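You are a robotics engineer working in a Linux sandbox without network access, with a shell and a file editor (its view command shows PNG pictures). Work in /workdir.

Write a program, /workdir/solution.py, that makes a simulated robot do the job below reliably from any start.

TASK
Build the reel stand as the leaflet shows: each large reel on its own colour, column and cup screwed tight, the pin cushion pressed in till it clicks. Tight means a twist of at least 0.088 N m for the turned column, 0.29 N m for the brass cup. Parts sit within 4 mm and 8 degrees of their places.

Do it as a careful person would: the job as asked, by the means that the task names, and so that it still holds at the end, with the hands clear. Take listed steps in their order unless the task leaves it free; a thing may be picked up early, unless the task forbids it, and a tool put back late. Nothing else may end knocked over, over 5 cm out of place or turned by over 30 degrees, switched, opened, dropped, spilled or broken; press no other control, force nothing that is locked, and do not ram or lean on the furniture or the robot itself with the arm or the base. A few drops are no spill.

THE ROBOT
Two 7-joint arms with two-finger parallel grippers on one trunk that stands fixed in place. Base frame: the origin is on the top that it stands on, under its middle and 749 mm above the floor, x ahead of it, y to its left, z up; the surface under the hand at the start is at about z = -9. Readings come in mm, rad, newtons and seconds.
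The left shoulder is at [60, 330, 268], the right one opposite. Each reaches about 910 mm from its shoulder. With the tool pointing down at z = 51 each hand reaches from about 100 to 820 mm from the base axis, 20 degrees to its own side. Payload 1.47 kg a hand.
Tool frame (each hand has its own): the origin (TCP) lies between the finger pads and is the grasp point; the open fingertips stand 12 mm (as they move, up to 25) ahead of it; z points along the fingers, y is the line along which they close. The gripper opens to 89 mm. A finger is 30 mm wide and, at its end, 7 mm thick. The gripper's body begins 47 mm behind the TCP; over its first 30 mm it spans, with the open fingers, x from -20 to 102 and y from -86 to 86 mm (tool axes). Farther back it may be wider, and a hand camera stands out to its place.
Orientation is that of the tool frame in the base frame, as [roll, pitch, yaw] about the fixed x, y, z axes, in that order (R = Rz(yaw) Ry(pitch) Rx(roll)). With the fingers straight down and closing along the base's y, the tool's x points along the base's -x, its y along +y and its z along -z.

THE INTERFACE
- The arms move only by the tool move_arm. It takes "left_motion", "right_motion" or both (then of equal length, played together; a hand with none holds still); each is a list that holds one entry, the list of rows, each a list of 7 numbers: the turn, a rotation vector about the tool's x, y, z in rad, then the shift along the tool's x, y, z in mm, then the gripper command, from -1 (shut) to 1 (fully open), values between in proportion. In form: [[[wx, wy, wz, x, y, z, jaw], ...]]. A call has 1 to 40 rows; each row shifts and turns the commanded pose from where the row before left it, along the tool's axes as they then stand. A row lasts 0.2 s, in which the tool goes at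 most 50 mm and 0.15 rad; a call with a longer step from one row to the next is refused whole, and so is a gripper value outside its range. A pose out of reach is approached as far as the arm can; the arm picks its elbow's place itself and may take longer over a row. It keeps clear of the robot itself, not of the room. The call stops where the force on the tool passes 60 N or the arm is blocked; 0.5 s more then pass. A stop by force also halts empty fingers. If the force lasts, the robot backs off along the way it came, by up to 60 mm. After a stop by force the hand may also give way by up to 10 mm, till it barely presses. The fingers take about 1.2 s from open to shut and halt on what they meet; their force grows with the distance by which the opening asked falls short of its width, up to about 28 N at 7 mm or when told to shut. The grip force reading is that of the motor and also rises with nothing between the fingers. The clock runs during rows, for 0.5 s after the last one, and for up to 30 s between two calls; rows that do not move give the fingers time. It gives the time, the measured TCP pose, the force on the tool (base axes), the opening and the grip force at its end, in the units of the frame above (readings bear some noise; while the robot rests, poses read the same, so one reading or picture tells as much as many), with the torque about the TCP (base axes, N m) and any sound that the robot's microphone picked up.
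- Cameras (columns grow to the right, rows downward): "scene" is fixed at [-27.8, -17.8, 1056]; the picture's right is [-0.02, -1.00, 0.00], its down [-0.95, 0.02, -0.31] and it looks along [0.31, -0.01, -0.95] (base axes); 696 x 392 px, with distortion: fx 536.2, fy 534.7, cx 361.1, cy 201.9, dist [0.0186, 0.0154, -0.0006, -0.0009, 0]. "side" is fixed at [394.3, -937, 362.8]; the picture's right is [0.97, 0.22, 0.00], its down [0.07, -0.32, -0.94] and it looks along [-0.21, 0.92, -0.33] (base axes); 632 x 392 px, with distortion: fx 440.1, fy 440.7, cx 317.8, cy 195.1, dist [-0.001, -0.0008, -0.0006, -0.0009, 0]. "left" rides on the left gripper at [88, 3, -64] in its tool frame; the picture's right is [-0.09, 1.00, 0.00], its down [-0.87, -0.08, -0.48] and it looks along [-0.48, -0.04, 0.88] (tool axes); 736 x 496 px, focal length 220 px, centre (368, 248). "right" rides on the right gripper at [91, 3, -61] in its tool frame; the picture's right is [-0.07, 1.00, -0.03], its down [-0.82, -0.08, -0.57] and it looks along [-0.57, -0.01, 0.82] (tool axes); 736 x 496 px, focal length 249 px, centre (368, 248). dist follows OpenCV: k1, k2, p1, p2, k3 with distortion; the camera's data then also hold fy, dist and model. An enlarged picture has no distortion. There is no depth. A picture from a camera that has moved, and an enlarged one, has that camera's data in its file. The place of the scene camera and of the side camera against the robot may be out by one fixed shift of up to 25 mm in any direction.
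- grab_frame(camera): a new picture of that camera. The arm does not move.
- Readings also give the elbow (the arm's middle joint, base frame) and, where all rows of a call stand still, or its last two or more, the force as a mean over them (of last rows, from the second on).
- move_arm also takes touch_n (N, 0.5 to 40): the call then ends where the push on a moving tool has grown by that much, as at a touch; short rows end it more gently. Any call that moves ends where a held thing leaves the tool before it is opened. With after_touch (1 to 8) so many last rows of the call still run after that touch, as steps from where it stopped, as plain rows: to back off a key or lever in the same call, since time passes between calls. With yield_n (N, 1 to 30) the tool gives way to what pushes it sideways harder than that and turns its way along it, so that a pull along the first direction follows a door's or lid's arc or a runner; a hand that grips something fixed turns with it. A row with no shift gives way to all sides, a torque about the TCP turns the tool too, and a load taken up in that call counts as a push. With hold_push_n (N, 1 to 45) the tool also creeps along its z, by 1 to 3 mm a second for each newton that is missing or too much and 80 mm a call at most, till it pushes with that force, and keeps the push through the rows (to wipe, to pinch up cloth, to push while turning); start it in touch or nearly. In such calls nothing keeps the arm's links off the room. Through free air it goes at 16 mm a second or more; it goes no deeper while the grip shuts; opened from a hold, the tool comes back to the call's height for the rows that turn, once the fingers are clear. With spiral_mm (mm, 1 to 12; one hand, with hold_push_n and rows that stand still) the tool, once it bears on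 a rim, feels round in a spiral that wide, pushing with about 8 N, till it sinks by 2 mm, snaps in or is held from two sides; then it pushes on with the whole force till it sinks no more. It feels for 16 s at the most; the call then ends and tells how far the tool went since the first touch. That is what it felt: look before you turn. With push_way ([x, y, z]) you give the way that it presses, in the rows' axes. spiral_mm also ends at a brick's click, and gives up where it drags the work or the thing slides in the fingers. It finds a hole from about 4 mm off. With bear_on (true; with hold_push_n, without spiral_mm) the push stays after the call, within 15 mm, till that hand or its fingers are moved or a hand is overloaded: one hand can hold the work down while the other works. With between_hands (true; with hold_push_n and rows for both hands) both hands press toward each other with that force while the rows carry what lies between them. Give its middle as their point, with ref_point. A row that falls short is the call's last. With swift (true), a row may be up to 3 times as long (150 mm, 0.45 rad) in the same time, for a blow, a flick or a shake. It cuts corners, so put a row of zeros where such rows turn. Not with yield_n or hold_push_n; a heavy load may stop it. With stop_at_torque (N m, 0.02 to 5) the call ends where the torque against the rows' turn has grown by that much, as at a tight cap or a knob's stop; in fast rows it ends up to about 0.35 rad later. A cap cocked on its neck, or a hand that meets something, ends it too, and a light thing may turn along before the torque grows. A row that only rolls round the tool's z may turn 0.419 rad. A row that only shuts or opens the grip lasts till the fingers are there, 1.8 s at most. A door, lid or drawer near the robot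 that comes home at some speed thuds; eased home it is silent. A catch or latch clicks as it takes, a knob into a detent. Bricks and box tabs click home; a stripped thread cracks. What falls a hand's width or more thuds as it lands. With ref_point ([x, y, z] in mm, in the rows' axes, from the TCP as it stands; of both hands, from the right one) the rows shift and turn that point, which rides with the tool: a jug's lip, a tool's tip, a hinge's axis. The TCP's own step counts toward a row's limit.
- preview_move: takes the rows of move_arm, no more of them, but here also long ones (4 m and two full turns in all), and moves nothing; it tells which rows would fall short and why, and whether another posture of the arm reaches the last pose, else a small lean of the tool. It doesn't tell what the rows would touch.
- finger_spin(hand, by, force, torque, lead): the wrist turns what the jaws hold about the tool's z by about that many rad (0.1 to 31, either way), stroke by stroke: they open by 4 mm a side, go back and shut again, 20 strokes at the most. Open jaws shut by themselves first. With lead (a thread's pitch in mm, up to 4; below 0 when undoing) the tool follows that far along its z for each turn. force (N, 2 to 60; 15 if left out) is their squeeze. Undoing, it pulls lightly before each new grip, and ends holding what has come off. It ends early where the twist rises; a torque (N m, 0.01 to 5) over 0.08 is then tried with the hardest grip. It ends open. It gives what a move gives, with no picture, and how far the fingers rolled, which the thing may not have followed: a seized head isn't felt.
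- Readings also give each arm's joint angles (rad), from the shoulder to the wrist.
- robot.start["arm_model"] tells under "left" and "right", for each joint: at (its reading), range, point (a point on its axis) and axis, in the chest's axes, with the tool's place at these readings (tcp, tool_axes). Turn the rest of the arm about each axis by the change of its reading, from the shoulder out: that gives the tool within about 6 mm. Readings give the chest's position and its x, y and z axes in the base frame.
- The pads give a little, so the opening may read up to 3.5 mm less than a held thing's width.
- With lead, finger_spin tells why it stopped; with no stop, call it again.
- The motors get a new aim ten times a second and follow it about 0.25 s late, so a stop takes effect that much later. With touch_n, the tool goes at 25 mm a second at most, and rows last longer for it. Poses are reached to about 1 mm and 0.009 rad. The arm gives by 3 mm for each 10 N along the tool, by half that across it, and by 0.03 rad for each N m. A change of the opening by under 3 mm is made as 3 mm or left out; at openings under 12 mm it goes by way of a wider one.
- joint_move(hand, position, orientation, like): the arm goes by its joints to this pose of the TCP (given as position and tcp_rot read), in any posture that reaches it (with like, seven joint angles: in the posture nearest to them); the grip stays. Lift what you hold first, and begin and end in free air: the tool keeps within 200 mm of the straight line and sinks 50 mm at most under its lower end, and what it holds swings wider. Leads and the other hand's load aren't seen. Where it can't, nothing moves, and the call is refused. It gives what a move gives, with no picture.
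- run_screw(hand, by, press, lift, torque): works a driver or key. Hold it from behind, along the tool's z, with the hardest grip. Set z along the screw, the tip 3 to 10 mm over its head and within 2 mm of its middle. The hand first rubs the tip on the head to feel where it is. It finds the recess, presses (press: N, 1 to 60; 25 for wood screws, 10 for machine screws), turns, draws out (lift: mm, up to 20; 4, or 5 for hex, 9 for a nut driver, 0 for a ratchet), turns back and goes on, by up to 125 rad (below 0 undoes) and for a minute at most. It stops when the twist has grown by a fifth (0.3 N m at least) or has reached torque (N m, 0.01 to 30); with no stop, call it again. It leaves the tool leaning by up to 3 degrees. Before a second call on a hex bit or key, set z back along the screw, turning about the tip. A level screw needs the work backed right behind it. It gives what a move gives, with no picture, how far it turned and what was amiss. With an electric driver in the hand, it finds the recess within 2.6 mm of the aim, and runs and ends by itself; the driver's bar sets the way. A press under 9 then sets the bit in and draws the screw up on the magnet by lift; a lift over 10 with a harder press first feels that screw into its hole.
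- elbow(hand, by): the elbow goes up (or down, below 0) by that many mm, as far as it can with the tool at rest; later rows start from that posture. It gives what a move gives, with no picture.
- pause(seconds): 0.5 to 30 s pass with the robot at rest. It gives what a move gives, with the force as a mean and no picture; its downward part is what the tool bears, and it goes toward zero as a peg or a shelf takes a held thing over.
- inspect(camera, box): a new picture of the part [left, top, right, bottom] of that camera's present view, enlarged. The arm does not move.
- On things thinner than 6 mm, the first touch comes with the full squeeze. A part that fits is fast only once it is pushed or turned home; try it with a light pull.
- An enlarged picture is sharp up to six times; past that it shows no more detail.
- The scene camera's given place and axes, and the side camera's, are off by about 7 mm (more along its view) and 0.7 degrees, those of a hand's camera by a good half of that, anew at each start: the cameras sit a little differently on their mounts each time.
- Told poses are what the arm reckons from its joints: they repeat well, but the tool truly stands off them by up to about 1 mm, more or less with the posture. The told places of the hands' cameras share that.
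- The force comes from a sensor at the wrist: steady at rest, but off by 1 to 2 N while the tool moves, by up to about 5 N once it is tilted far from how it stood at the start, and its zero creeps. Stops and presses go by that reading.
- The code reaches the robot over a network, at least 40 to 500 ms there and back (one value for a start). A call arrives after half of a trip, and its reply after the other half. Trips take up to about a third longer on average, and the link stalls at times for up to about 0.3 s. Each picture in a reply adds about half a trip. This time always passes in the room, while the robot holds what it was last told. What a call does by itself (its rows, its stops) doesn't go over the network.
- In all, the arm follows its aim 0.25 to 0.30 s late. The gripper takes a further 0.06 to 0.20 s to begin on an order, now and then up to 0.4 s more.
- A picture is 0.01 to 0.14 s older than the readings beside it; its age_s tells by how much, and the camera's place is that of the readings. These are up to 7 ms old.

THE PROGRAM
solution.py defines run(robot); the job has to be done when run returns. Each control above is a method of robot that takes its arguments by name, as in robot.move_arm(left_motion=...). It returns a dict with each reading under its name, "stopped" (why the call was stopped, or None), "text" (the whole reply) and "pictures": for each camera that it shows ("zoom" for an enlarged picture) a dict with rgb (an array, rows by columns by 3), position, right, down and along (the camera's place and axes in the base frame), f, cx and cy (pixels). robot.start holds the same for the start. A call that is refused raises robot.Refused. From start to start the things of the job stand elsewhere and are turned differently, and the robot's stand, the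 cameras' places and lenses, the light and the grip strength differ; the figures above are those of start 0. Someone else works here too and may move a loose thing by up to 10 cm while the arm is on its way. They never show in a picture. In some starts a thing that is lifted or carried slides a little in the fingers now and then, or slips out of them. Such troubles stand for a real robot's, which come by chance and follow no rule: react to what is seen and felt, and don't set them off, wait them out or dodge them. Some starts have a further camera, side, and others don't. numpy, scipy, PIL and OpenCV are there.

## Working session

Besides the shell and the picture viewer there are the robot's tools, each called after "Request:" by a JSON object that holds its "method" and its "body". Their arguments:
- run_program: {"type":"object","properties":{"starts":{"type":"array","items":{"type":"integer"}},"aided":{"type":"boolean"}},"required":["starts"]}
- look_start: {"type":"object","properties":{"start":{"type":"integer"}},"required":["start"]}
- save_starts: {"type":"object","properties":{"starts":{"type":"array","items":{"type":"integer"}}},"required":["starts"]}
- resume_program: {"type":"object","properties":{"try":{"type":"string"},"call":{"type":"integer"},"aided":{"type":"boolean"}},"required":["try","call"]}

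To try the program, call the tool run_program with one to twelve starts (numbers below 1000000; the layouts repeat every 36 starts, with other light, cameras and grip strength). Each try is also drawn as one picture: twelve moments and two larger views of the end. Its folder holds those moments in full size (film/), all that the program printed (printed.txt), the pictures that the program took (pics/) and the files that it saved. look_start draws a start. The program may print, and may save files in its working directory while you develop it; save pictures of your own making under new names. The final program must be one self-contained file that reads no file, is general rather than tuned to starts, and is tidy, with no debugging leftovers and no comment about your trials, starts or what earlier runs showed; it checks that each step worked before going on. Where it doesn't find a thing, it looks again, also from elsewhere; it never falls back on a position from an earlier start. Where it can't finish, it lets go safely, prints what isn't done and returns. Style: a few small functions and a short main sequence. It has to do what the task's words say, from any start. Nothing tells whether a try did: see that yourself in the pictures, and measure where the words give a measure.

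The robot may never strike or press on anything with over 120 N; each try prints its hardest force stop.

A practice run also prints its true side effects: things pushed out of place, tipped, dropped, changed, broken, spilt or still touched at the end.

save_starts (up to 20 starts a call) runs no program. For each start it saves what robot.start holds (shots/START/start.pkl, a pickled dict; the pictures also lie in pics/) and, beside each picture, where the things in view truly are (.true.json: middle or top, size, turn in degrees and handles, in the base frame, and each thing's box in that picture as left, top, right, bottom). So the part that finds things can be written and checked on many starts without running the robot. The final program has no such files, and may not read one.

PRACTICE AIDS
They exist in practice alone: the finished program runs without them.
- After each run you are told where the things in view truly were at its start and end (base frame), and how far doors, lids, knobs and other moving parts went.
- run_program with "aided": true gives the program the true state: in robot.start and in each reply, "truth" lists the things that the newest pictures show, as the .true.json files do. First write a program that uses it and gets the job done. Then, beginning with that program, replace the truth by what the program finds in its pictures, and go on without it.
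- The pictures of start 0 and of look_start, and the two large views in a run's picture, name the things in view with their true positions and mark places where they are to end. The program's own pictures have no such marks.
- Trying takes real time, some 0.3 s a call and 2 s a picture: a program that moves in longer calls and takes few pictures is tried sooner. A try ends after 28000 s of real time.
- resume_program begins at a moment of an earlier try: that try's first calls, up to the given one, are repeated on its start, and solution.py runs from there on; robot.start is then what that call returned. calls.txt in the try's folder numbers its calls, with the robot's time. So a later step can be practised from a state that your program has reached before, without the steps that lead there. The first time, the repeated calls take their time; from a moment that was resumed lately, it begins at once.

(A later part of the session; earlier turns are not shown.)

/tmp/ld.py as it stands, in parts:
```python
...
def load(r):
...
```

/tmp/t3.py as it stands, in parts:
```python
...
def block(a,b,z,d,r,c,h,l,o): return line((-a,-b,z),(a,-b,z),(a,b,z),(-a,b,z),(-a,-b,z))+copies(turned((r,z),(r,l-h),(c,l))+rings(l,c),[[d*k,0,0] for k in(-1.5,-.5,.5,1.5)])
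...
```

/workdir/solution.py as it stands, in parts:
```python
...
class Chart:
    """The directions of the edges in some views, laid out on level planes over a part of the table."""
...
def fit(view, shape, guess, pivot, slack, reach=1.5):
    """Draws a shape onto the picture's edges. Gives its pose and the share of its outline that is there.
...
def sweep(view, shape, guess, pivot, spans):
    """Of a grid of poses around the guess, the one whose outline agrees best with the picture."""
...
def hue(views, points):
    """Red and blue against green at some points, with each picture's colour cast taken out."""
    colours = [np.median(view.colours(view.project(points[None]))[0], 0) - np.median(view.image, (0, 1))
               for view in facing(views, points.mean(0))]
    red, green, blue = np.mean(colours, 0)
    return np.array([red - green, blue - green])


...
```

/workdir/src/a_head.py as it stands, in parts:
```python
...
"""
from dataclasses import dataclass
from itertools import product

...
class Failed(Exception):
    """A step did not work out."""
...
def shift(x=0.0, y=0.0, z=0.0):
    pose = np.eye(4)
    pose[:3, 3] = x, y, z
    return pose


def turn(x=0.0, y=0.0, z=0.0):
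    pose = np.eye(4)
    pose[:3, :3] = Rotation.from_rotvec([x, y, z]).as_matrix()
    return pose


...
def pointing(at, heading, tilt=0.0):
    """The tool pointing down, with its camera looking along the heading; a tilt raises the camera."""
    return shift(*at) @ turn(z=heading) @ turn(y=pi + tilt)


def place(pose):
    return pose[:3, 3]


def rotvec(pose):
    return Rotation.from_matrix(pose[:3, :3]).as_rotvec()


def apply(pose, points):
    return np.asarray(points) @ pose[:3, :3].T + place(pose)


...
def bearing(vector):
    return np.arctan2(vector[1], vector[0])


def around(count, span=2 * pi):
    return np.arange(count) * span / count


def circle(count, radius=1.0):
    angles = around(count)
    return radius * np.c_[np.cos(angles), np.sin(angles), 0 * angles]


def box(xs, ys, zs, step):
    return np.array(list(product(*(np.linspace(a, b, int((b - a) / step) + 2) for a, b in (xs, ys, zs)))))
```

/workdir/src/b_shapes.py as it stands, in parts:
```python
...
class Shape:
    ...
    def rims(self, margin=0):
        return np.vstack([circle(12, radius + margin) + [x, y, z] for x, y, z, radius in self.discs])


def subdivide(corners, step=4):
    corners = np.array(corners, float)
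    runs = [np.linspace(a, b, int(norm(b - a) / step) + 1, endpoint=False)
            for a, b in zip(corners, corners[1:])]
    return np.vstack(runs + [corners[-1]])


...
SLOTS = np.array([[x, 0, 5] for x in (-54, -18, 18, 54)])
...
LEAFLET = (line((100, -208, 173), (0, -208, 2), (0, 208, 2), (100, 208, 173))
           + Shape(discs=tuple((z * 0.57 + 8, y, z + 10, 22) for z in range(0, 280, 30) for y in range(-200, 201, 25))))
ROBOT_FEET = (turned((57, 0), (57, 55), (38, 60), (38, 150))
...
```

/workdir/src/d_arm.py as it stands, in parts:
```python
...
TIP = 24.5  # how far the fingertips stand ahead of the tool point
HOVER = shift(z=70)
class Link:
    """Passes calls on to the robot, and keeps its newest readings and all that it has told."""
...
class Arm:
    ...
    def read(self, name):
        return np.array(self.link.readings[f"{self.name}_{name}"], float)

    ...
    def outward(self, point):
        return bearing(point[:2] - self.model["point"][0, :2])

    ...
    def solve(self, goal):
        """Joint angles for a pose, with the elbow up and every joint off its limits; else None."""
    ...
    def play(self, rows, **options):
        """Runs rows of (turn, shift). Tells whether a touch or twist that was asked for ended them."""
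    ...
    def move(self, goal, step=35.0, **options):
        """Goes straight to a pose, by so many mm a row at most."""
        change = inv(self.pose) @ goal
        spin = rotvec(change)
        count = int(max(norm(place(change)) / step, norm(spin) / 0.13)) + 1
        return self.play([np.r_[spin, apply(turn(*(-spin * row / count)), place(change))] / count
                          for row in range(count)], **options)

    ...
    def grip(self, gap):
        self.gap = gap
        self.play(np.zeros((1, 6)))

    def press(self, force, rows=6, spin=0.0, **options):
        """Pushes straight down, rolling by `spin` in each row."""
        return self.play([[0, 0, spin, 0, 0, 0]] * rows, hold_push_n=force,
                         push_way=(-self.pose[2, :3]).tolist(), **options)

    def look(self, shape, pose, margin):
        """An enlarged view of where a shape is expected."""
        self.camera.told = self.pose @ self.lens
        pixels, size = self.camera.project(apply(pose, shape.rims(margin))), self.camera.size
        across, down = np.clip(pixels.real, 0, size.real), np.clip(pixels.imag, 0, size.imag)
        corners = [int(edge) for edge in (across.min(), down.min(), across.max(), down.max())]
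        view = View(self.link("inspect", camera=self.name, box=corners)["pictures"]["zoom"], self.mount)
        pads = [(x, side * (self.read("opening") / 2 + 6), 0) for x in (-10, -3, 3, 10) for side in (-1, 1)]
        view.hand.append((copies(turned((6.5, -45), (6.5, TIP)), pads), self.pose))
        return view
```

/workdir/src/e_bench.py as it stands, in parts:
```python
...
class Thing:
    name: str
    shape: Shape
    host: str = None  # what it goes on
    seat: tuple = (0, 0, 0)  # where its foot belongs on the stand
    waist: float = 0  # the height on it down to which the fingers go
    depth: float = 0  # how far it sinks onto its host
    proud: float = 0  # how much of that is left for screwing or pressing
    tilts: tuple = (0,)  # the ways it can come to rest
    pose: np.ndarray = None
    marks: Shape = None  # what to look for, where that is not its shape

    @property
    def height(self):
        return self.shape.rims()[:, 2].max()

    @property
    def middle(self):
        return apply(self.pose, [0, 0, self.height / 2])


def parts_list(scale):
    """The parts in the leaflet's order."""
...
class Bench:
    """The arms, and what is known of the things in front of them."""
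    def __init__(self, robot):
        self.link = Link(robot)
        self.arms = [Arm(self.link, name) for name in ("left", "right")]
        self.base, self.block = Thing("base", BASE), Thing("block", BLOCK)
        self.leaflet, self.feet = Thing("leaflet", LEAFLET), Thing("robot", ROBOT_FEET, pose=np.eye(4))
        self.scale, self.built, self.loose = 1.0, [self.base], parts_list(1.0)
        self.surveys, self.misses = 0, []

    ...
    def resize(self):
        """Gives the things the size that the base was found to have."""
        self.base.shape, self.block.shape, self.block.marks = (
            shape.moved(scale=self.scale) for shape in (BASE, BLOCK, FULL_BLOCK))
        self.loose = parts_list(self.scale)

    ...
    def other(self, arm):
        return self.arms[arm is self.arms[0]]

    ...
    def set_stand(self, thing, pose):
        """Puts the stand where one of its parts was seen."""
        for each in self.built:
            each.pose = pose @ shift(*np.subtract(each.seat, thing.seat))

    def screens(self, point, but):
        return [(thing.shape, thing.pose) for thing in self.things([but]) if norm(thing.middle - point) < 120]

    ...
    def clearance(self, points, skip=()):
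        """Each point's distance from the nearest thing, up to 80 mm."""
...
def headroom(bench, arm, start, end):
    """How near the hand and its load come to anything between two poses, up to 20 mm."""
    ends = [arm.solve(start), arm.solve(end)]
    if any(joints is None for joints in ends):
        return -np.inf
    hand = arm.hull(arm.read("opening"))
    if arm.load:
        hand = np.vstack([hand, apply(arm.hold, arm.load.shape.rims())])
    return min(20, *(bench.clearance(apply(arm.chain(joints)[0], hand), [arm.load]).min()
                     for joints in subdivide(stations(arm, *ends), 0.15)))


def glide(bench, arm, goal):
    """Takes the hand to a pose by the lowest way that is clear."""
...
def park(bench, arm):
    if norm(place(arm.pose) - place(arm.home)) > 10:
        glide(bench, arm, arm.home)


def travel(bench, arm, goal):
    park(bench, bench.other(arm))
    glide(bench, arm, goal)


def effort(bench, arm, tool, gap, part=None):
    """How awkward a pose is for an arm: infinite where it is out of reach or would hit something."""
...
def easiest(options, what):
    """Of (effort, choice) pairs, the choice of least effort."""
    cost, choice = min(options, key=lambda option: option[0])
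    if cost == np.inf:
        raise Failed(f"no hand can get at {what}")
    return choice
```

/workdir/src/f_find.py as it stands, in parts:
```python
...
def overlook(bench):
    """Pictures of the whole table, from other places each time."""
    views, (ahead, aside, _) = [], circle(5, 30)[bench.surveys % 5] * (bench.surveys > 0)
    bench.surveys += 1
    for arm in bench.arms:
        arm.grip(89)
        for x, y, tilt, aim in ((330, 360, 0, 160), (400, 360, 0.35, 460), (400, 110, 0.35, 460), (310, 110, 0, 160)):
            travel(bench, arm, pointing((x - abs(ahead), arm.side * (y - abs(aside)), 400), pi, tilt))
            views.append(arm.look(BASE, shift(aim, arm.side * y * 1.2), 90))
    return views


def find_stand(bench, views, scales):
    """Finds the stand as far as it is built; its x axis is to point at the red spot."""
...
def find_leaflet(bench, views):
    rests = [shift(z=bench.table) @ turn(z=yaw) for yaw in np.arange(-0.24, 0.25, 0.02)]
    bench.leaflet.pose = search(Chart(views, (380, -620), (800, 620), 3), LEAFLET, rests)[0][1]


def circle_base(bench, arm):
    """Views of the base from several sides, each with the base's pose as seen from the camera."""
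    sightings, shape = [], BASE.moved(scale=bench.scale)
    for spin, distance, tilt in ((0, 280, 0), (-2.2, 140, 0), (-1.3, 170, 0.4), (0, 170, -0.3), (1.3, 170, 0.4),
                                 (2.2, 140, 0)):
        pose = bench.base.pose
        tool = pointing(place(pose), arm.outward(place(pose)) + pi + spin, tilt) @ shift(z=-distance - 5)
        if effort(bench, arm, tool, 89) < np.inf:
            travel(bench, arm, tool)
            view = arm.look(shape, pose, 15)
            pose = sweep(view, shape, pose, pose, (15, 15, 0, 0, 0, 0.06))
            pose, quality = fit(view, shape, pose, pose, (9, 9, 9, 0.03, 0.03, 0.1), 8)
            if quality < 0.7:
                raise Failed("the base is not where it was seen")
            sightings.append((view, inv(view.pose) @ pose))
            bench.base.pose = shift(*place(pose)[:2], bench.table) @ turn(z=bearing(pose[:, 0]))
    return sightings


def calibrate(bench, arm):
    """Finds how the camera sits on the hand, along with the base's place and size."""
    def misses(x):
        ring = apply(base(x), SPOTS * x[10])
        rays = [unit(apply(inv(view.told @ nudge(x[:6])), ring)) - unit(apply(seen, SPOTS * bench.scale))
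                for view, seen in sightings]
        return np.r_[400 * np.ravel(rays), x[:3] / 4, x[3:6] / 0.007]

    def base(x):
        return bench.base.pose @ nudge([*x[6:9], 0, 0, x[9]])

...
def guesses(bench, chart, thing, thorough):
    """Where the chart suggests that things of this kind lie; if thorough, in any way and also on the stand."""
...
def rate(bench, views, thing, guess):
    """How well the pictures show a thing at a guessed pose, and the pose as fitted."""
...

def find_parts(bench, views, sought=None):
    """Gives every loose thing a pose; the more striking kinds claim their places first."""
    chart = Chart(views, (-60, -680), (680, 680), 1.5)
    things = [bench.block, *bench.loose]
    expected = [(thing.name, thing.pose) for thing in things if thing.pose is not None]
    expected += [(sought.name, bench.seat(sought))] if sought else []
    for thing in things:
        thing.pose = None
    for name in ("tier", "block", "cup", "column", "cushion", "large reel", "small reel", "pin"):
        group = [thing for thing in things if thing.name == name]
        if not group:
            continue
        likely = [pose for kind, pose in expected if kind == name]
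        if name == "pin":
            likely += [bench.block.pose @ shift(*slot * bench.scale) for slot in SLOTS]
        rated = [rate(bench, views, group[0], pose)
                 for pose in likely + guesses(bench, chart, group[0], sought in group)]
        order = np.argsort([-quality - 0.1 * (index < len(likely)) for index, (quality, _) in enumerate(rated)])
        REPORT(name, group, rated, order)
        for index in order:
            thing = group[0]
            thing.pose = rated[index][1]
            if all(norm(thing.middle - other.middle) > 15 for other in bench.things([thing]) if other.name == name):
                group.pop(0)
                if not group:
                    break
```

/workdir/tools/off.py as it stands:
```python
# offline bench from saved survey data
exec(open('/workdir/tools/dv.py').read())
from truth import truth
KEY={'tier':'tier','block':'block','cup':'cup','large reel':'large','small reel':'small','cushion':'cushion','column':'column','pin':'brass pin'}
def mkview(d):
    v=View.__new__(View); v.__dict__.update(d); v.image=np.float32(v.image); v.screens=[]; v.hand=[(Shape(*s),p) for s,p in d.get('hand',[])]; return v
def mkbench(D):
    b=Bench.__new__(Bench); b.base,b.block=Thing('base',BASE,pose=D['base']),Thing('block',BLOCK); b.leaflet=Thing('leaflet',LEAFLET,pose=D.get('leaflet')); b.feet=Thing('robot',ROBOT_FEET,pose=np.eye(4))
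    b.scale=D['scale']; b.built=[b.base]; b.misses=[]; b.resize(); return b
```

View /tmp/m1.png

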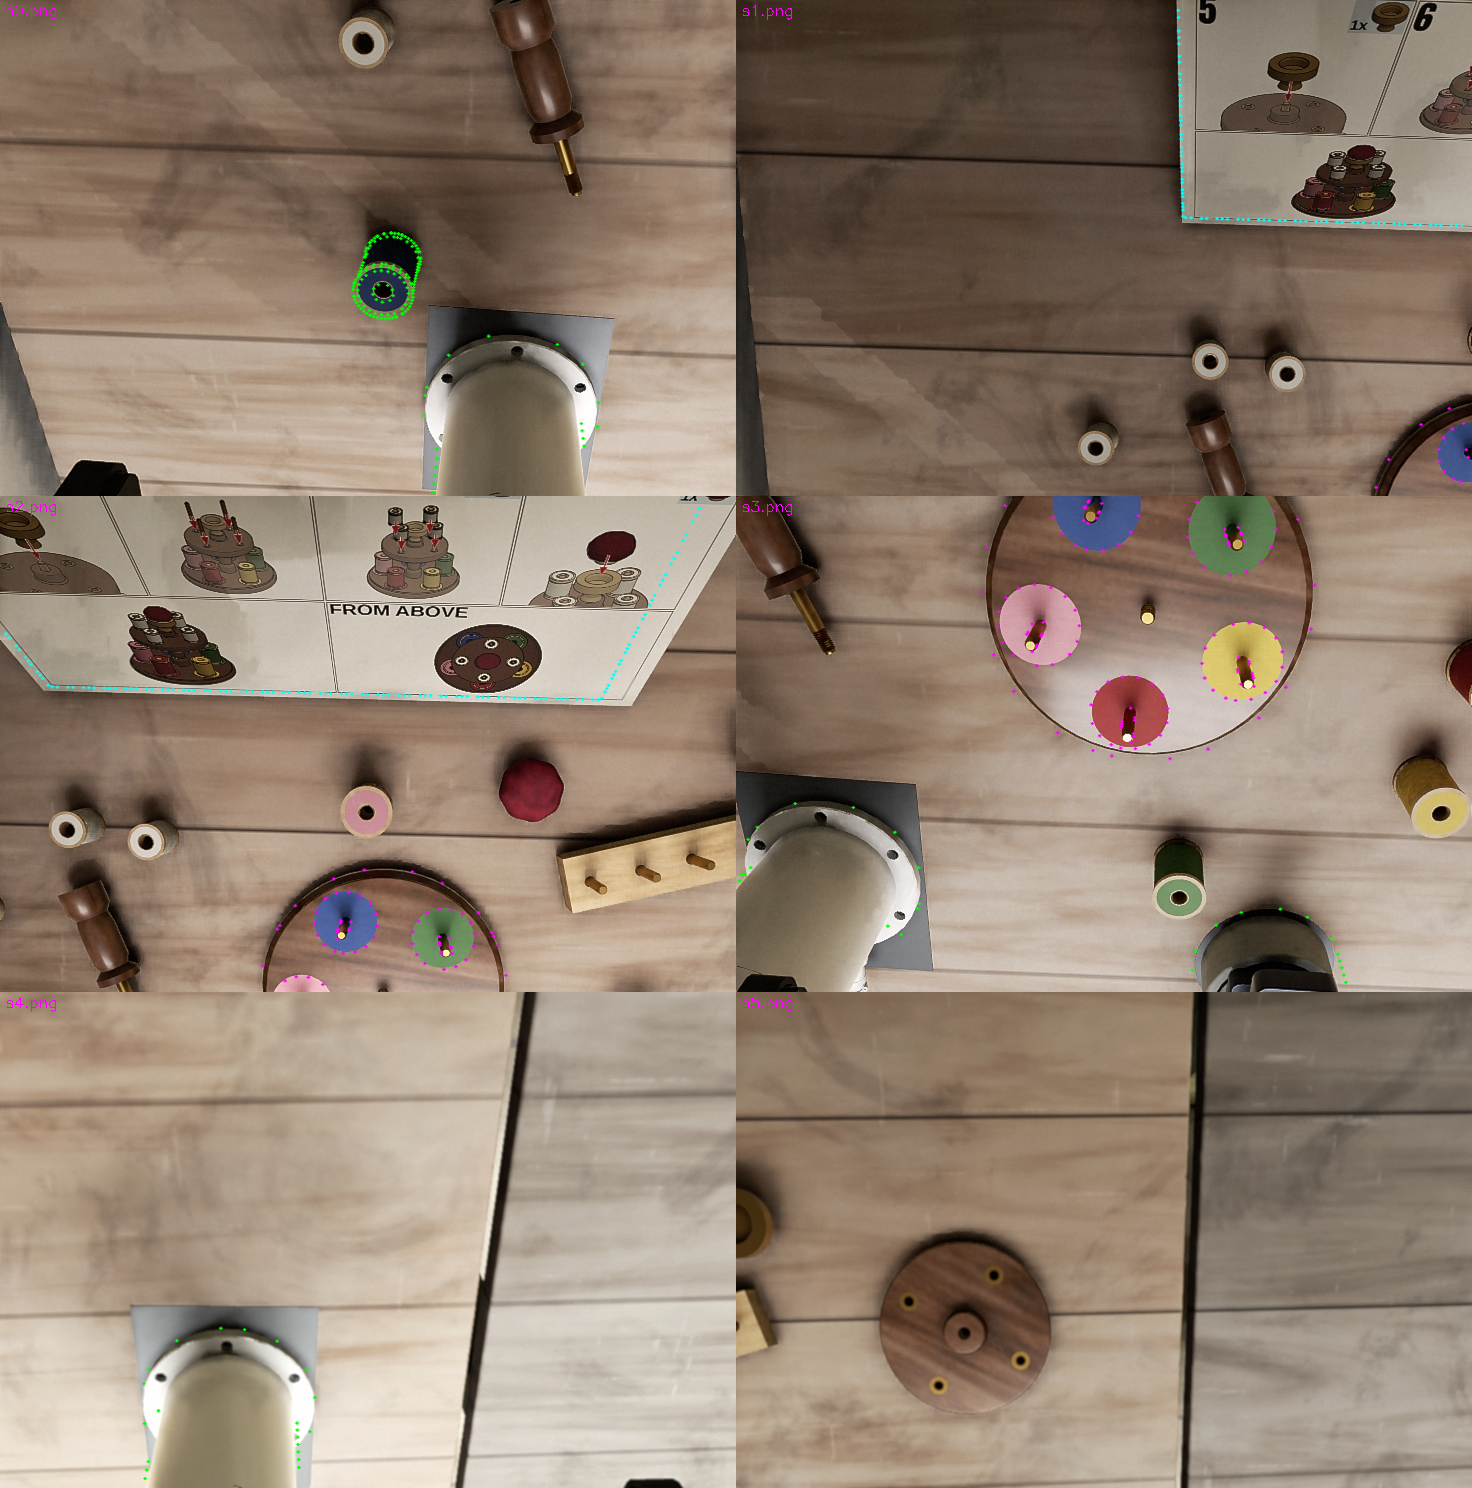

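```bash
cd /workdir && python3 - <<'E'
p='src/b_shapes.py'; s=open(p).read()
s=s.replace("for y in range(-200, 201, 25)","for y in range(-225, 226, 25)")
open(p,'w').write(s)
p='src/f_find.py'; s=open(p).read()
s=s.replace("y * 1.2), 90)","y * 1.15), 115)").replace("((0, 280, 0), (-2.2, 140, 0), (-1.3, 170, 0.4), (0, 170, -0.3), (1.3, 170, 0.4),\n                                 (2.2, 140, 0))","((0, 400, 0), (-1.1, 280, 0), (-2.2, 140, 0), (-1.3, 170, 0.4), (0, 170, -0.3),\n                                 (1.3, 170, 0.4), (2.2, 140, 0))")
s=s[:s.index("def find_parts")]+'''def find_kind(bench, views, chart, group, likely, thorough):
    """Gives the things of one kind the best of the places that were expected or that the chart suggests."""
    rated = [rate(bench, views, group[0], pose) for pose in likely + guesses(bench, chart, group[0], thorough)]
    rated = [(quality + 0.1 * (index < len(likely)), pose) for index, (quality, pose) in enumerate(rated)]
    for thing in group:
        quality, pose = max(rated, key=lambda one: one[0], default=(0, None))
        if quality > 0.5:
            thing.pose = pose
            rated = [one for one in rated if norm(apply(one[1], [0, 0, thing.height / 2]) - thing.middle) > 15]


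def find_parts(bench, views):
    """Looks for every loose thing; the striking kinds and the next part claim their places first."""
    chart, sought = Chart(views, (-60, -680), (680, 680), 1.5), bench.loose[0]
    things = [bench.block, *bench.loose]
    expected = [(thing.name, thing.pose) for thing in things if thing.pose is not None]
    expected.append((sought.name, bench.seat(sought)))
    for thing in things:
        thing.pose = None
    for name in dict.fromkeys(("tier", "block", sought.name, "cup", "cushion", "large reel", "small reel", "pin")):
        group, likely = [thing for thing in things if thing.name == name], [p for n, p in expected if n == name]
        if name == "pin" and bench.block.pose is not None:
            likely += [bench.block.pose @ shift(*slot * bench.scale) for slot in SLOTS]
        if group:
            find_kind(bench, views, chart, group, likely, name == sought.name)


def share_out(bench, views):
    """Settles which large reel goes on which spot by colour; of like parts, the nearest goes first."""
    for name in ("large reel", "pin", "small reel"):
        group = [part for part in bench.loose if part.name == name]
        found = [replace(part) for part in group if part.pose is not None]
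        found.sort(key=lambda one: norm(one.middle - place(bench.seat(group[0]))))
        pairs = zip(group, found)
        if found and name == "large reel":
            ring = circle(12, 10 * bench.scale)
            spots = [hue(views, apply(bench.seat(part), ring)) for part in group]
            reels = [hue(views, one.middle + ring + [0, 0, one.height / 2]) for one in found]
            pairs = [(group[i], found[j]) for i, j in zip(*linear_sum_assignment(cdist(spots, reels) ** 2))]
        for part in group:
            part.pose = None
        for part, one in pairs:
            part.pose = one.pose


def survey(bench):
    """Takes stock of the table; the first time, it also sizes the base and sets the cameras right."""
    views = overlook(bench)
    if not bench.sized:
        bench.base.pose, bench.scale = None, 1.0
        bench.scale = find_stand(bench, views, np.arange(0.9, 1.11, 0.04))
        find_leaflet(bench, views)
        for arm in bench.arms:
            calibrate(bench, arm)
        bench.resize()
    find_stand(bench, views, [1.0])
    find_leaflet(bench, views)
    find_parts(bench, views)
    share_out(bench, views)


def locate(bench, arm, thing):
    """A close look at a thing that should be about where it was last seen. Gives its pose."""
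    view, pivot = arm.look(thing.shape, thing.pose, 18), shift(*thing.middle)
    view.screens = bench.screens(thing.middle, thing)
    pose = sweep(view, thing.shape, thing.pose, pivot, (10, 10, 0, 0, 0, 0.1))
    pose, quality = fit(view, thing.shape, pose, pivot, (2, 2, 0, 0, 0, 0.05))
    if quality < 0.55:
        bench.misses.append(thing.middle)
        raise Failed(f"the {thing.name} is not where it was seen")
    return pose


def check_hold(arm):
    """Looks how the part sits between the fingers."""
    part = arm.load
    view, pivot = arm.look(part.shape, arm.pose @ arm.hold, 12, False), arm.pose @ shift(z=12)
    pose = sweep(view, part.shape, arm.pose @ arm.hold, pivot, (2, 0, 8, 0, 0.2, 0))
    pose, quality = fit(view, part.shape, pose, pivot, (0.5, 0.3, 0.5, 0, 0.02, 0))
    if quality < 0.4:
        raise Failed(f"the {part.name} does not sit right in the fingers")
    return inv(arm.pose) @ pose
'''
open(p,'w').write(s)
p='src/a_head.py'; s=open(p).read()
s=s.replace("import dataclass\n","import dataclass, replace\n")
open(p,'w').write(s)
p='src/e_bench.py'; s=open(p).read()
s=s.replace("self.surveys, self.misses = 0, []","self.sized, self.surveys, self.misses = False, 0, []").replace("self.loose = parts_list(self.scale)","self.loose, self.sized = parts_list(self.scale), True")
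s=s.replace('''    @property
    def middle(''','''    def width(self, low, high):
        profile = subdivide(self.shape.bodies[0][1], 1)
        return 2 * profile[(profile[:, 1] > low) & (profile[:, 1] < high), 0].max()

    @property
    def middle(''')
open(p,'w').write(s)
p='src/d_arm.py'; s=open(p).read()
s=s.replace("def look(self, shape, pose, margin):","def look(self, shape, pose, margin, past_load=True):").replace('''        return view
''','''        if self.load and past_load:
            view.hand.append((self.load.shape, self.pose @ self.hold))
        return view
''')
open(p,'w').write(s)
E
cat > src/g_handle.py <<'E'


# ---------------------------------------------------------------- handling

LEANS = (0, -0.15, 0.15, -0.3, 0.3, -0.45, -0.6, 0.6)
FOOT_LEANS = (-pi / 2, pi / 2, pi)


def grasp(part, lean):
    """The tool's pose on a part, and the part's width there.

    `lean` is the angle from straight above the upright part. From a right angle on, the fingers
    keep to the foot and leave the top to the other hand.
    """
    if abs(lean) < 1:
        tool = shift(z=part.waist) @ turn(y=pi + lean) @ shift(10 * np.clip(lean / 0.3, -1, 1), 0, -TIP)
        return tool, part.width(part.waist, part.height)
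    edge = part.waist - 4
    width = part.width(edge - 30, edge)
    if lean == pi:
        return shift(z=edge - TIP), width
    return shift(z=edge - 15) @ turn(y=pi + lean) @ shift(z=min(9, width / 2 - 0.8) - TIP), width


def placings(bench, arm, part, hold, gap):
    """The ways to bring a held part to its seat, as (effort, the tool's pose on the seat)."""
    tools = [turn(z=spin) @ inv(hold) for spin in around(4 if part.name == "tier" else 20)]
    return [(effort(bench, arm, bench.seat(part) @ tool, gap, part), tool) for tool in tools]


def onward_effort(bench, arm, part, lean):
    """What it takes to get a part from this grasp to its seat, if need be by setting it down between."""
    tool, width = grasp(part, lean)
    if lean in FOOT_LEANS:
        return 60 if lean == pi / 2 else 20
    return 12 * abs(lean) + min(25, *(cost for cost, _ in placings(bench, arm, part, inv(tool), width + 10)))


def choose_grasp(bench, part):
    level = 0 if part.pose[2, 2] > 0.99 else bearing(part.pose[2])  # a spin with both fingers at one height
    options = []
    for arm, lean in product(bench.arms, LEANS + FOOT_LEANS):
        tool, width = grasp(part, lean)
        tools = [turn(z=level + spin) @ tool for spin in around(24)]
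        costs = [effort(bench, arm, part.pose @ tool, width + 14, part) + 40 * abs((part.pose @ tool)[2, 1])
                 for tool in tools]
        cost = min(costs) + (onward_effort(bench, arm, part, lean) if min(costs) < np.inf else 0)
        options.append((cost, (arm, lean, tools[np.argmin(costs)], width)))
    return easiest(options, f"the {part.name}")


def take(arm, goal, width):
    """Feels its way to a pose with open fingers, and shuts them on something of this width."""
    arm.grip(width + 14)
    for _ in range(2):
        if arm.move(goal, 4, touch_n=5) and norm(place(goal) - place(arm.pose)) > 2:
            raise Failed("the fingers met something on their way")
    arm.grip(0)
    if abs(arm.read("opening") - width) > 2 + 0.08 * width:
        arm.grip(width + 14)
        raise Failed("the fingers did not get hold")


def release(arm):
    if arm.load:
        arm.load.pose = arm.pose @ arm.hold
    arm.load = None
    arm.grip(arm.read("opening") + 10)


def pick_up(bench, part):
    """Lifts a part. Gives the arm that has it and the lean of its grasp."""
    arm, lean, tool, width = choose_grasp(bench, part)
    travel(bench, arm, HOVER @ part.pose @ tool)
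    part.pose = locate(bench, arm, part)
    take(arm, part.pose @ tool, width)
    arm.load, arm.hold, part.pose = part, inv(arm.pose) @ part.pose, None
    arm.hold[1, 3] = 0
    arm.move(HOVER @ arm.pose, 12)
    return arm, lean


def hand_over(bench, giver, lean):
    """Passes a part that is held by its foot to the other hand, which takes it by the top."""
    part, taker, tilt = giver.load, bench.other(giver), abs(lean) / 2
    travel(bench, giver, pointing((320, 0, 170 + 80 * tilt), giver.side * pi / 2, tilt) @ turn(z=pi))
    tool, width = grasp(part, 0)
    pose = giver.pose @ check_hold(giver)
    goal = min((pose @ turn(z=spin) @ tool for spin in around(360)), key=lambda goal: goal[2, 0])
    glide(bench, taker, shift(y=taker.side * 80) @ goal @ shift(z=-70))
    taker.move(goal @ shift(z=-70))
    take(taker, goal, width)
    release(giver)
    taker.load, taker.hold, part.pose = part, inv(tool), None
    giver.move(giver.pose @ shift(z=-50))
    giver.move(shift(y=giver.side * 100) @ giver.pose)
    return taker


def set_down(bench, arm):
    """Puts the held part on a free spot, upright if it is held by the top."""
    part, gap = arm.load, arm.read("opening") + 10
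    tool = inv(arm.hold) if arm.hold[2, 2] < -0.5 else pointing((0, 0, 0), 0)
    points = apply(tool @ arm.hold, part.shape.rims())
    tool = shift(*-points.mean(0)[:2], -points[:, 2].min()) @ tool
    spots = box((180, 440), (-330, 330), (bench.table, bench.table), 12)[::2]
    room = np.minimum(bench.clearance(spots) - np.ptp(points, axis=0)[:2].max() / 2, 45)
    handy = np.min([norm(spots[:, :2] - each.model["point"][0, :2], axis=1) for each in bench.arms], 0)
    tools = [shift(*spot) @ turn(z=spin) @ tool
             for spot in spots[np.argsort(-room - 0.2 * handy.clip(0, 300))[:30:5]] for spin in around(8)]
    goal = easiest([(effort(bench, arm, tool, gap), tool) for tool in tools], "a free spot")
    travel(bench, arm, HOVER @ goal)
    arm.move(shift(z=-8) @ goal, 2, touch_n=3)
    release(arm)
    arm.move(HOVER @ arm.pose, 12)


def fetch(bench, part):
    """Gets a part into a hand that can bring it to its seat."""
    for _ in range(3):
        arm, lean = pick_up(bench, part)
        if lean in (-pi / 2, pi):
            arm = hand_over(bench, arm, lean)
        if min(cost for cost, _ in placings(bench, arm, part, arm.hold, arm.read("opening") + 10)) < 25:
            return arm
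        set_down(bench, arm)
    raise Failed(f"no hand can bring the {part.name} to its place")


def look_at_stand(bench, arm, part):
    host = bench.host(part)
    bench.set_stand(host, locate(bench, arm, host))


def insert(bench, arm):
    """Lowers the held part onto its seat, feeling round for the hole if it bears on the rim."""
    def short():
        return arm.pose[2, 3] - goal[2, 3] > part.proud + 3

    part = arm.load
    tool = easiest(placings(bench, arm, part, arm.hold, arm.read("opening") + 10), f"the {part.name}'s place")
    travel(bench, arm, HOVER @ bench.seat(part) @ tool)
    check_hold(arm)
    look_at_stand(bench, arm, part)
    goal = bench.seat(part) @ tool
    for above in (12, 5):
        if arm.move(shift(z=part.depth + above) @ goal, 4, touch_n=5):
            break
    else:
        arm.move(shift(z=-4) @ goal, 1.5, touch_n=5)
    if short():
        arm.press(8, 3, spiral_mm=4)
    if short():
        raise Failed(f"the {part.name} does not go home")
    release(arm)
    arm.move(HOVER @ arm.pose, 12)


def check_seated(bench, arm, part):
    look_at_stand(bench, arm, part)
    seat = bench.seat(part)
    view = arm.look(part.shape, seat, 18)
    view.screens = bench.screens(place(seat), part)
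    pose = sweep(view, part.shape, seat, seat, (1, 1, 8, 0, 0, 0))
    pose, quality = fit(view, part.shape, pose, seat, (0.3, 0.3, 2, 0, 0, 0.05))
    if quality < 0.5 or norm(place(pose) - place(seat)) > 3.5:
        raise Failed(f"the {part.name} is not seen in its place")
E
cat > src/h_job.py <<'E'


# ---------------------------------------------------------------- fastening

TWISTS = {"column": (0.088, 0.2), "cup": (0.29, 0.4)}  # N m: what counts as tight, and what is aimed at


def reach_over(bench, part, tool, gap):
    """Brings the handier arm straight over a part on the stand. Gives it and its pose down on the part."""
    options = [(arm, pointing(place(bench.seat(part) @ tool), arm.outward(place(bench.base.pose)) + pi))
               for arm in bench.arms]
    arm, goal = easiest([(effort(bench, arm, goal, gap, part) + norm(place(arm.pose) - place(goal)) / 100, (arm, goal))
                         for arm, goal in options], f"the {part.name}")
    travel(bench, arm, HOVER @ goal)
    look_at_stand(bench, arm, part)
    return arm, shift(*place(bench.seat(part) @ tool) - place(goal)) @ goal


def roll_left(arm):
    """How far the wrist can still roll clockwise."""
    return 2.75 + arm.read("joint angles")[6]


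def stroke(arm, aim):
    """Turns the gripped part on as far as the wrist goes, or till it is tight. Gives the twist it bore."""
    def twist():
        return arm.read("ft_torque")[2] - zero

    zero, most = arm.read("ft_torque")[2], 0
    while roll_left(arm) > 0.3 and most < aim:
        if twist() < 0.04:
            arm.press(4, int(roll_left(arm) / 0.15), 0.15, stop_at_torque=0.06)
        else:
            arm.play([[0, 0, 0.02, 0, 0, 0]] * 3 + [[0] * 6] * 2, hold_push_n=8)
        most = max(most, twist())
    return most


def screw(bench, part):
    (tool, width), (tight, aim) = grasp(part, 0), TWISTS[part.name]
    arm, goal = reach_over(bench, part, tool, width + 14)
    goal = shift(z=part.proud) @ goal
    arm.grip(width + 14)
    for _ in range(8):
        back = roll_left(arm) - 5.5
        arm.play([[0, 0, back / 16, 0, 0, 0]] * 16)
        take(arm, pointing(place(goal), bearing(-arm.pose[:, 0])), width)
        twist = stroke(arm, aim)
        goal = arm.pose
        arm.grip(width + 14)
        if twist > tight + 0.03:
            arm.move(HOVER @ arm.pose, 12)
            return arm
    raise Failed(f"the {part.name} does not get tight")


def press_home(bench, part, told):
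    """Presses on the part with shut fingers, harder each time, till it has clicked."""
    def clicked():
        return any("snap" in text or "click" in text for text in bench.link.told[told:])

    arm, goal = reach_over(bench, part, shift(z=part.height + TIP), 0)
    arm.grip(0)
    for force in (25, 45, 45):
        arm.move(shift(z=-4) @ goal, 3, touch_n=4)
        arm.press(force, 12)
        arm.move(HOVER @ goal, 12)
        if clicked():
            return arm
    raise Failed(f"the {part.name} does not click")


# ---------------------------------------------------------------- the job

def clear_hands(bench):
    """Frees both hands, puts down what they hold, and takes them out of the way."""
    for arm in bench.arms:
        if arm.load is None or arm.read("opening") < 2:
            arm.load = None
            release(arm)
    for arm in sorted(bench.arms, key=lambda arm: (bool(arm.load), -abs(arm.pose[1, 3]))):
        if arm.pose[2, 3] < 400:
            arm.move(HOVER @ arm.pose if arm.pose[2, 2] < -0.8 else arm.pose @ shift(z=-70), 12)
        if arm.load:
            set_down(bench, arm)
        park(bench, arm)


def add_part(bench, part):
    """Puts the next part on the stand; after a mishap it takes stock and tries again."""
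    told = len(bench.link.told)
    for attempt in range(7):
        try:
            if attempt or part.pose is None:
                clear_hands(bench)
                survey(bench)
            if part.pose is None:
                raise Failed(f"the {part.name} is not to be seen")
            if norm(place(part.pose) - place(bench.seat(part))) > 8:
                arm = fetch(bench, part)
                insert(bench, arm)
            else:
                arm, _ = reach_over(bench, part, shift(z=130), 0)
            if part.name in TWISTS:
                arm = screw(bench, part)
            elif part.proud:
                arm = press_home(bench, part, told)
            return check_seated(bench, arm, part)
        except Failed as mishap:
            print(f"{part.name}: {mishap}")
    raise Failed(f"the {part.name} could not be fitted")


def run(robot):
    bench = Bench(robot)
    try:
        for arm in bench.arms:
            arm.move(shift(min(0, 420 - arm.pose[0, 3]), 0, max(0, 410 - arm.pose[2, 3])) @ arm.pose)
        while bench.loose:
            add_part(bench, bench.loose[0])
            bench.built.append(bench.loose.pop(0))
            bench.set_stand(bench.base, bench.base.pose)
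        print("The reel stand is built.")
    except Failed as reason:
        print(f"Stopped, as {reason}. Not done: {', '.join(part.name for part in bench.loose)}.")
    try:
        clear_hands(bench)
    except Failed as reason:
        print(f"The hands could not be cleared: {reason}.")
E
cat > dev/hooks.py <<'E'


# ---- development hooks
import pickle, time, traceback, os
np.set_printoptions(precision=1, suppress=True, linewidth=200)
cv2.setNumThreads(1)
_log = open('log.txt', 'w', buffering=1); _S = dict(n=0, v=0, q=0, bench=None, view=None)
def LOG(*a): print(_S['n'], *a, file=_log)
def six(T): return np.r_[place(T), np.degrees(rotvec(T))]
def plain(items): return [((s.bodies, s.edges, s.discs), p) for s, p in items]
def vd(v): return dict(v.__dict__, image=np.float16(v.image), hand=plain(v.hand), screens=plain(v.screens), mount=v.mount.copy())
_call = Link.__call__
def call(self, control, **k):
    _S['n'] += 1
    r = _call(self, control, **k)
    if 'heard' in r['text']: LOG('   ', [l for l in r['text'].split('\n') if 'heard' in l])
    if 'short' in r['text'] or 'reach' in r['text']: LOG('   ', [l[:150] for l in r['text'].split('\n') if 'short' in l or 'reach' in l])
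    if r['stopped'] or 'hold_push_n' in k:
        h = k.get('hand') or ('left' if 'left_motion' in k else 'right')
        LOG('     ', h[0], 'p', r[h + '_position'], 'j7', r[h + '_joint angles'][6], 'F', r[h + '_force'], 'Tz', r[h + '_ft_torque'][2], 'o', r[h + '_opening'],
            ('SPIRAL ' + ' '.join(l.split(':')[-1] for l in r['text'].split('\n') if 'since the first' in l)) if 'spiral_mm' in k else '', (r['stopped'] or '').replace('the force on the tool changed by as much as was asked', 'touch')[:50])
    return r
Link.__call__ = call
def TRUE(point, cam='scene'):
    b = _S['bench']
    if 'truth' not in b.link.robot.start: return ''
    _S['n'] += 1
    T = b.link.robot.grab_frame(camera=cam)['truth']
    t = min(T, key=lambda t: norm(t['centre'] - point))
    return f"TRUE {t['name'][:12]} d {t['centre'] - point} tilt {t['tilt']}"
def wrapf(name, after=None, before=None):
    f = globals()[name]
    def g(*a, **k):
        pre = before(*a) if before else None
        try: r = f(*a, **k)
        except Failed as e:
            LOG('FAILED in', name, e, 'q %.2f' % _S['q'])
            if name in ('locate', 'check_hold', 'check_seated'): keep(name + '_bad')
            raise
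        if after: after(r, pre, *a)
        return r
    globals()[name] = g
def keep(tag):
    v, shape, guess, pose = _S['view']
    pickle.dump(dict(view=vd(v), shape=plain([(shape, 0)])[0][0], guess=_S.get('guess'), pose=pose, q=_S['q']), open(f"v{_S['n']:04d}_{tag}.pkl", 'wb'))
def a_fit(r, pre, view, shape, guess, *a): _S['q'] = r[1]; _S['view'] = view, shape, guess, r[0]
wrapf('fit', a_fit)
wrapf('sweep', lambda r, pre, v, s, g, *a: _S.update(guess=g))
def a_over(r, pre, b): _S['views'] = r; _S['bench'] = b
wrapf('overlook', a_over)
wrapf('calibrate', lambda r, pre, b, arm: LOG('calibrated', arm.name, 's %.4f' % b.scale, six(b.base.pose), 'mount', six(arm.mount)))
def a_survey(r, pre, b):
    LOG('survey base', six(b.base.pose)[[0, 1, 5]], '; '.join(f'{t.name[:5]} ' + ('None' if t.pose is None else str(t.middle.round().astype(int)) + ('' if t.pose[2, 2] > .99 else 'T%d' % np.degrees(np.arccos(t.pose[2, 2].clip(-1, 1))))) for t in [b.block] + b.loose), 'cpu %.0f' % time.process_time())
    pickle.dump(dict(views=[vd(v) for v in _S['views']], base=b.base.pose, scale=b.scale, leaflet=b.leaflet.pose, built=len(b.built), before=pre, misses=b.misses, found=[t.pose for t in [b.block] + b.loose]), open(f'sv{b.surveys}.pkl', 'wb'))
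wrapf('survey', a_survey, lambda b: [t.pose for t in [b.block] + b.loose])
def a_locate(r, pre, b, arm, t):
    LOG('   locate', t.name, arm.name[0], 'q %.2f' % _S['q'], 'at', place(r), 'moved', apply(r, [0, 0, t.height / 2])[:2] - t.middle[:2], '%.1f' % six(r @ inv(t.pose))[5]); keep('locate')
wrapf('locate', a_locate)
def a_hold(r, pre, arm, *a):
    seen = inv(arm.pose) @ _S['view'][3]
    LOG('   hold', arm.load.name, 'q %.2f' % _S['q'], 'foot', place(seen) - place(pre), 'tilt', six(seen @ inv(pre))[3:], 'used', place(arm.hold) - place(pre), TRUE(apply(arm.pose @ pre, [0, 0, arm.load.height / 2]), arm.name), 'x', arm.pose[:3, 0]); keep('hold')
wrapf('check_hold', a_hold, lambda arm, *a: arm.hold.copy())
wrapf('choose_grasp', lambda r, pre, b, p: LOG('  grasp', p.name, r[0].name, 'lean %.2f' % r[1], 'at', p.middle))
wrapf('take', lambda r, pre, arm, goal, w: LOG('   took', arm.read('opening'), 'of %.1f' % w, 'off', place(inv(goal) @ arm.pose)))
wrapf('insert', lambda r, pre, b, arm: LOG('   inserted', place(pre.pose) - place(b.seat(pre))), lambda b, arm: arm.load)
def a_seated(r, pre, b, arm, p):
    LOG('   seated', p.name, 'q %.2f' % _S['q'], six(inv(b.seat(p)) @ _S['view'][3])[[0, 1, 2, 5]], TRUE(apply(b.seat(p), [0, 0, p.height / 2]), arm.name)); keep('seated')
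wrapf('check_seated', a_seated)
wrapf('stroke', lambda r, pre, *a: LOG('   stroke twist', r))
wrapf('add_part', None, lambda b, p: LOG('PART', p.name, 't', b.link.readings['time'], 'cpu %.0f' % time.process_time()))
for _n in ('set_down', 'hand_over', 'clear_hands', 'press_home', 'screw'): wrapf(_n, lambda r, pre, *a, n=_n: LOG('  done', n))
wrapf('glide')
E
cat > tools/mk <<'E'
#!/bin/bash
cd /workdir; cat src/[a-y]_*.py "$@" > solution.py; cd /tmp && python3 -c "import sys; sys.path.insert(0,'/workdir'); import solution" ; wc -l /workdir/solution.py
E
chmod +x tools/mk; tools/mk dev/hooks.py
cat > /tmp/u4.py <<'E'
exec(open('/workdir/tools/off.py').read())
p=parts_list(1)[1]
for lean in(-.3,.3,-pi/2):
    T,w=grasp(p,lean); print(lean,apply(T,[[-15,0,TIP],[15,0,TIP],[0,0,0],[88,0,-64]]).round(1).tolist())
E
python3 /tmp/u4.py
```

```text
1252 /workdir/solution.py
-0.3 [[23.9, 0.0, 27.4], [-4.8, 0.0, 18.5], [2.3, 0.0, 46.4], [-100.7, 0.0, 81.5]]
0.3 [[4.8, 0.0, 18.5], [-23.9, 0.0, 27.4], [-2.3, 0.0, 46.4], [-67.5, 0.0, 133.5]]
-1.5707963267948966 [[9.0, 0.0, 16.0], [9.0, 0.0, -14.0], [-15.5, 0.0, 1.0], [-79.5, 0.0, -87.0]]
```

Request:
{"method": "run_program", "body": {"starts": [0], "aided": true}}

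```text
start 0: the program ran to its end; ended at 16 s after 20 calls; force stops 0; side effects: none; picture: runs/016_start0/film.png
truly, at the start (base frame, mm): reel stand base middle [267.0, 66.0, 20.0], turned -102.0 degrees; large red reel middle [193.0, -293.0, 15.0], turned 153.0 degrees; large yellow reel middle [274.0, 371.0, 15.0], turned -127.0 degrees; large green reel middle [458.0, -32.0, 15.0], turned 118.0 degrees; large blue reel middle [489.0, 334.0, 15.0], turned -112.0 degrees; large pink reel middle [503.0, 236.0, 15.0], turned 177.0 degrees; upper tier middle [201.0, -156.0, 6.0], turned -28.0 degrees; brass pin middle [367.0, 344.0, 20.0], turned -17.0 degrees; small white reel middle [387.0, -348.0, 7.0], turned 5.0 degrees; brass pin middle [348.0, 311.0, 20.0], turned -24.0 degrees; small white reel middle [452.0, 103.0, 7.0], turned 27.0 degrees; brass pin middle [328.0, 278.0, 20.0], turned -147.0 degrees; small white reel middle [261.0, -395.0, 7.0], turned -173.0 degrees; brass pin middle [308.0, 245.0, 20.0], turned -73.0 degrees; small white reel middle [455.0, 18.0, 7.0], turned -172.0 degrees; turned column middle [404.0, -227.0, 7.0], turned -83.0 degrees
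truly, at the end (base frame, mm): reel stand base middle [267.0, 66.0, 20.0], turned -102.0 degrees; large red reel middle [193.0, -293.0, 15.0], turned 153.0 degrees; large yellow reel middle [274.0, 371.0, 15.0], turned -127.0 degrees; large green reel middle [458.0, -32.0, 15.0], turned 118.0 degrees; large blue reel middle [489.0, 334.0, 15.0], turned -112.0 degrees; large pink reel middle [503.0, 236.0, 15.0], turned 177.0 degrees; upper tier middle [201.0, -156.0, 6.0], turned -28.0 degrees; brass pin middle [367.0, 344.0, 20.0], turned -17.0 degrees; small white reel middle [387.0, -348.0, 7.0], turned 5.0 degrees; brass pin middle [348.0, 311.0, 20.0], turned -24.0 degrees; small white reel middle [452.0, 103.0, 7.0], turned 27.0 degrees; brass pin middle [328.0, 278.0, 20.0], turned -147.0 degrees; small white reel middle [261.0, -395.0, 7.0], turned -173.0 degrees; brass pin middle [308.0, 245.0, 20.0], turned -73.0 degrees; small white reel middle [455.0, 18.0, 7.0], turned -172.0 degrees; turned column middle [404.0, -227.0, 7.0], turned -83.0 degrees
column: the hand has no clear way
column: the hand has no clear way
column: the hand has no clear way
column: the hand has no clear way
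column: the hand has no clear way
column: the hand has no clear way
column: the hand has no clear way
Stopped, as the column could not be fitted. Not done: column, large reel, large reel, large reel, large reel, large reel, tier, cup, pin, pin, pin, pin, small reel, small reel, small reel, small reel, cushion.
The hands could not be cleared: the hand has no clear way.
```

```bash
cd /workdir && python3 - <<'E'
p='src/e_bench.py'; s=open(p).read()
s=s.replace("    ends = [arm.solve(start), arm.solve(end)]\n","    ends = [arm.solve(start) if start[2, 3] > arm.pose[2, 3] else arm.read(\"joint angles\"), arm.solve(end)]\n")
open(p,'w').write(s)
E
tools/mk dev/hooks.py; cat runs/016_start0/calls.txt | head -22 | tr '\n' ';'
```

```text
1252 /workdir/solution.py
1 0.1 s grab_frame;2 0.2 s grab_frame;3 1.8 s move_arm;4 2.8 s move_arm;5 3.6 s move_arm;6 4.4 s move_arm;7 5.2 s move_arm;8 6.0 s move_arm;9 6.9 s move_arm;10 7.7 s move_arm;11 8.5 s move_arm;12 9.3 s move_arm;13 10.1 s move_arm;14 10.9 s move_arm;15 11.8 s move_arm;16 12.6 s move_arm;17 13.4 s move_arm;18 14.2 s move_arm;19 15.0 s move_arm;20 15.8 s move_arm;
```

Request:
{"method": "run_program", "body": {"starts": [0], "aided": true}}

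```text
start 0: the program ran to its end; ended at 488 s after 291 calls; force stops 0; side effects: none; picture: runs/017_start0/film.png
truly, at the start (base frame, mm): reel stand base middle [267.0, 66.0, 20.0], turned -102.0 degrees; large red reel middle [193.0, -293.0, 15.0], turned 153.0 degrees; large yellow reel middle [274.0, 371.0, 15.0], turned -127.0 degrees; large green reel middle [458.0, -32.0, 15.0], turned 118.0 degrees; large blue reel middle [489.0, 334.0, 15.0], turned -112.0 degrees; large pink reel middle [503.0, 236.0, 15.0], turned 177.0 degrees; upper tier middle [201.0, -156.0, 6.0], turned -28.0 degrees; brass pin middle [367.0, 344.0, 20.0], turned -17.0 degrees; small white reel middle [387.0, -348.0, 7.0], turned 5.0 degrees; brass pin middle [348.0, 311.0, 20.0], turned -24.0 degrees; small white reel middle [452.0, 103.0, 7.0], turned 27.0 degrees; brass pin middle [328.0, 278.0, 20.0], turned -147.0 degrees; small white reel middle [261.0, -395.0, 7.0], turned -173.0 degrees; brass pin middle [308.0, 245.0, 20.0], turned -73.0 degrees; small white reel middle [455.0, 18.0, 7.0], turned -172.0 degrees; turned column middle [404.0, -227.0, 7.0], turned -83.0 degrees
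truly, at the end (base frame, mm): reel stand base middle [267.0, 66.0, 20.0], turned -102.0 degrees; large red reel middle [193.0, -293.0, 15.0], turned 153.0 degrees; large yellow reel middle [274.0, 371.0, 15.0], turned -127.0 degrees; large green reel middle [458.0, -32.0, 15.0], turned 118.0 degrees; large blue reel middle [489.0, 334.0, 15.0], turned -112.0 degrees; large pink reel middle [503.0, 236.0, 15.0], turned 177.0 degrees; upper tier middle [201.0, -156.0, 6.0], turned -28.0 degrees; brass pin middle [367.0, 344.0, 20.0], turned -17.0 degrees; small white reel middle [387.0, -348.0, 7.0], turned 5.0 degrees; brass pin middle [348.0, 311.0, 20.0], turned -24.0 degrees; small white reel middle [452.0, 103.0, 7.0], turned 27.0 degrees; brass pin middle [328.0, 278.0, 20.0], turned -147.0 degrees; small white reel middle [261.0, -395.0, 7.0], turned -173.0 degrees; brass pin middle [308.0, 245.0, 20.0], turned -73.0 degrees; small white reel middle [455.0, 18.0, 7.0], turned -172.0 degrees; turned column middle [404.0, -227.0, 7.0], turned -83.0 degrees
column: the column is not to be seen
column: the column is not to be seen
column: the column is not to be seen
column: the column is not to be seen
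column: the column is not to be seen
column: the column is not to be seen
column: the column is not to be seen
Stopped, as the column could not be fitted. Not done: column, large reel, large reel, large reel, large reel, large reel, tier, cup, pin, pin, pin, pin, small reel, small reel, small reel, small reel, cushion.
```

```bash
cd /workdir && head -5 runs/017_start0/log.txt | cut -c1-600
```

```text
4 PART column t 2.8 cpu 0
11   done clear_hands
63 calibrated left s 1.0666 [266.9  66.3  -9.2   0.    0.  167.7] mount [-1.6 -0.3 -2.8  0.1 -0.1 -0.1]
92 calibrated right s 1.0634 [266.5  66.7  -8.2   0.    0.  167.6] mount [-1.8  2.6  0.5 -0.2 -0.4 -0.1]
92 survey base [267.   67.  167.6] block [338 295   2]; colum [ 405 -227    8]T89; large [ 194 -293   15]; large [274 371  15]; large [458 -31  15]; large [489 334  15]; large [453  14  15]; tier [ 201 -155    7]; cup [ 403 -461    8]; pin [308 247  20]; pin [328 278  20]; pin [348 311  20]; pin [368 344  20]; small [453 103   8]; small [ 388 -346    8]; small [ 262 -393    8]; small None; cushi [506 236   8] cpu 47
```

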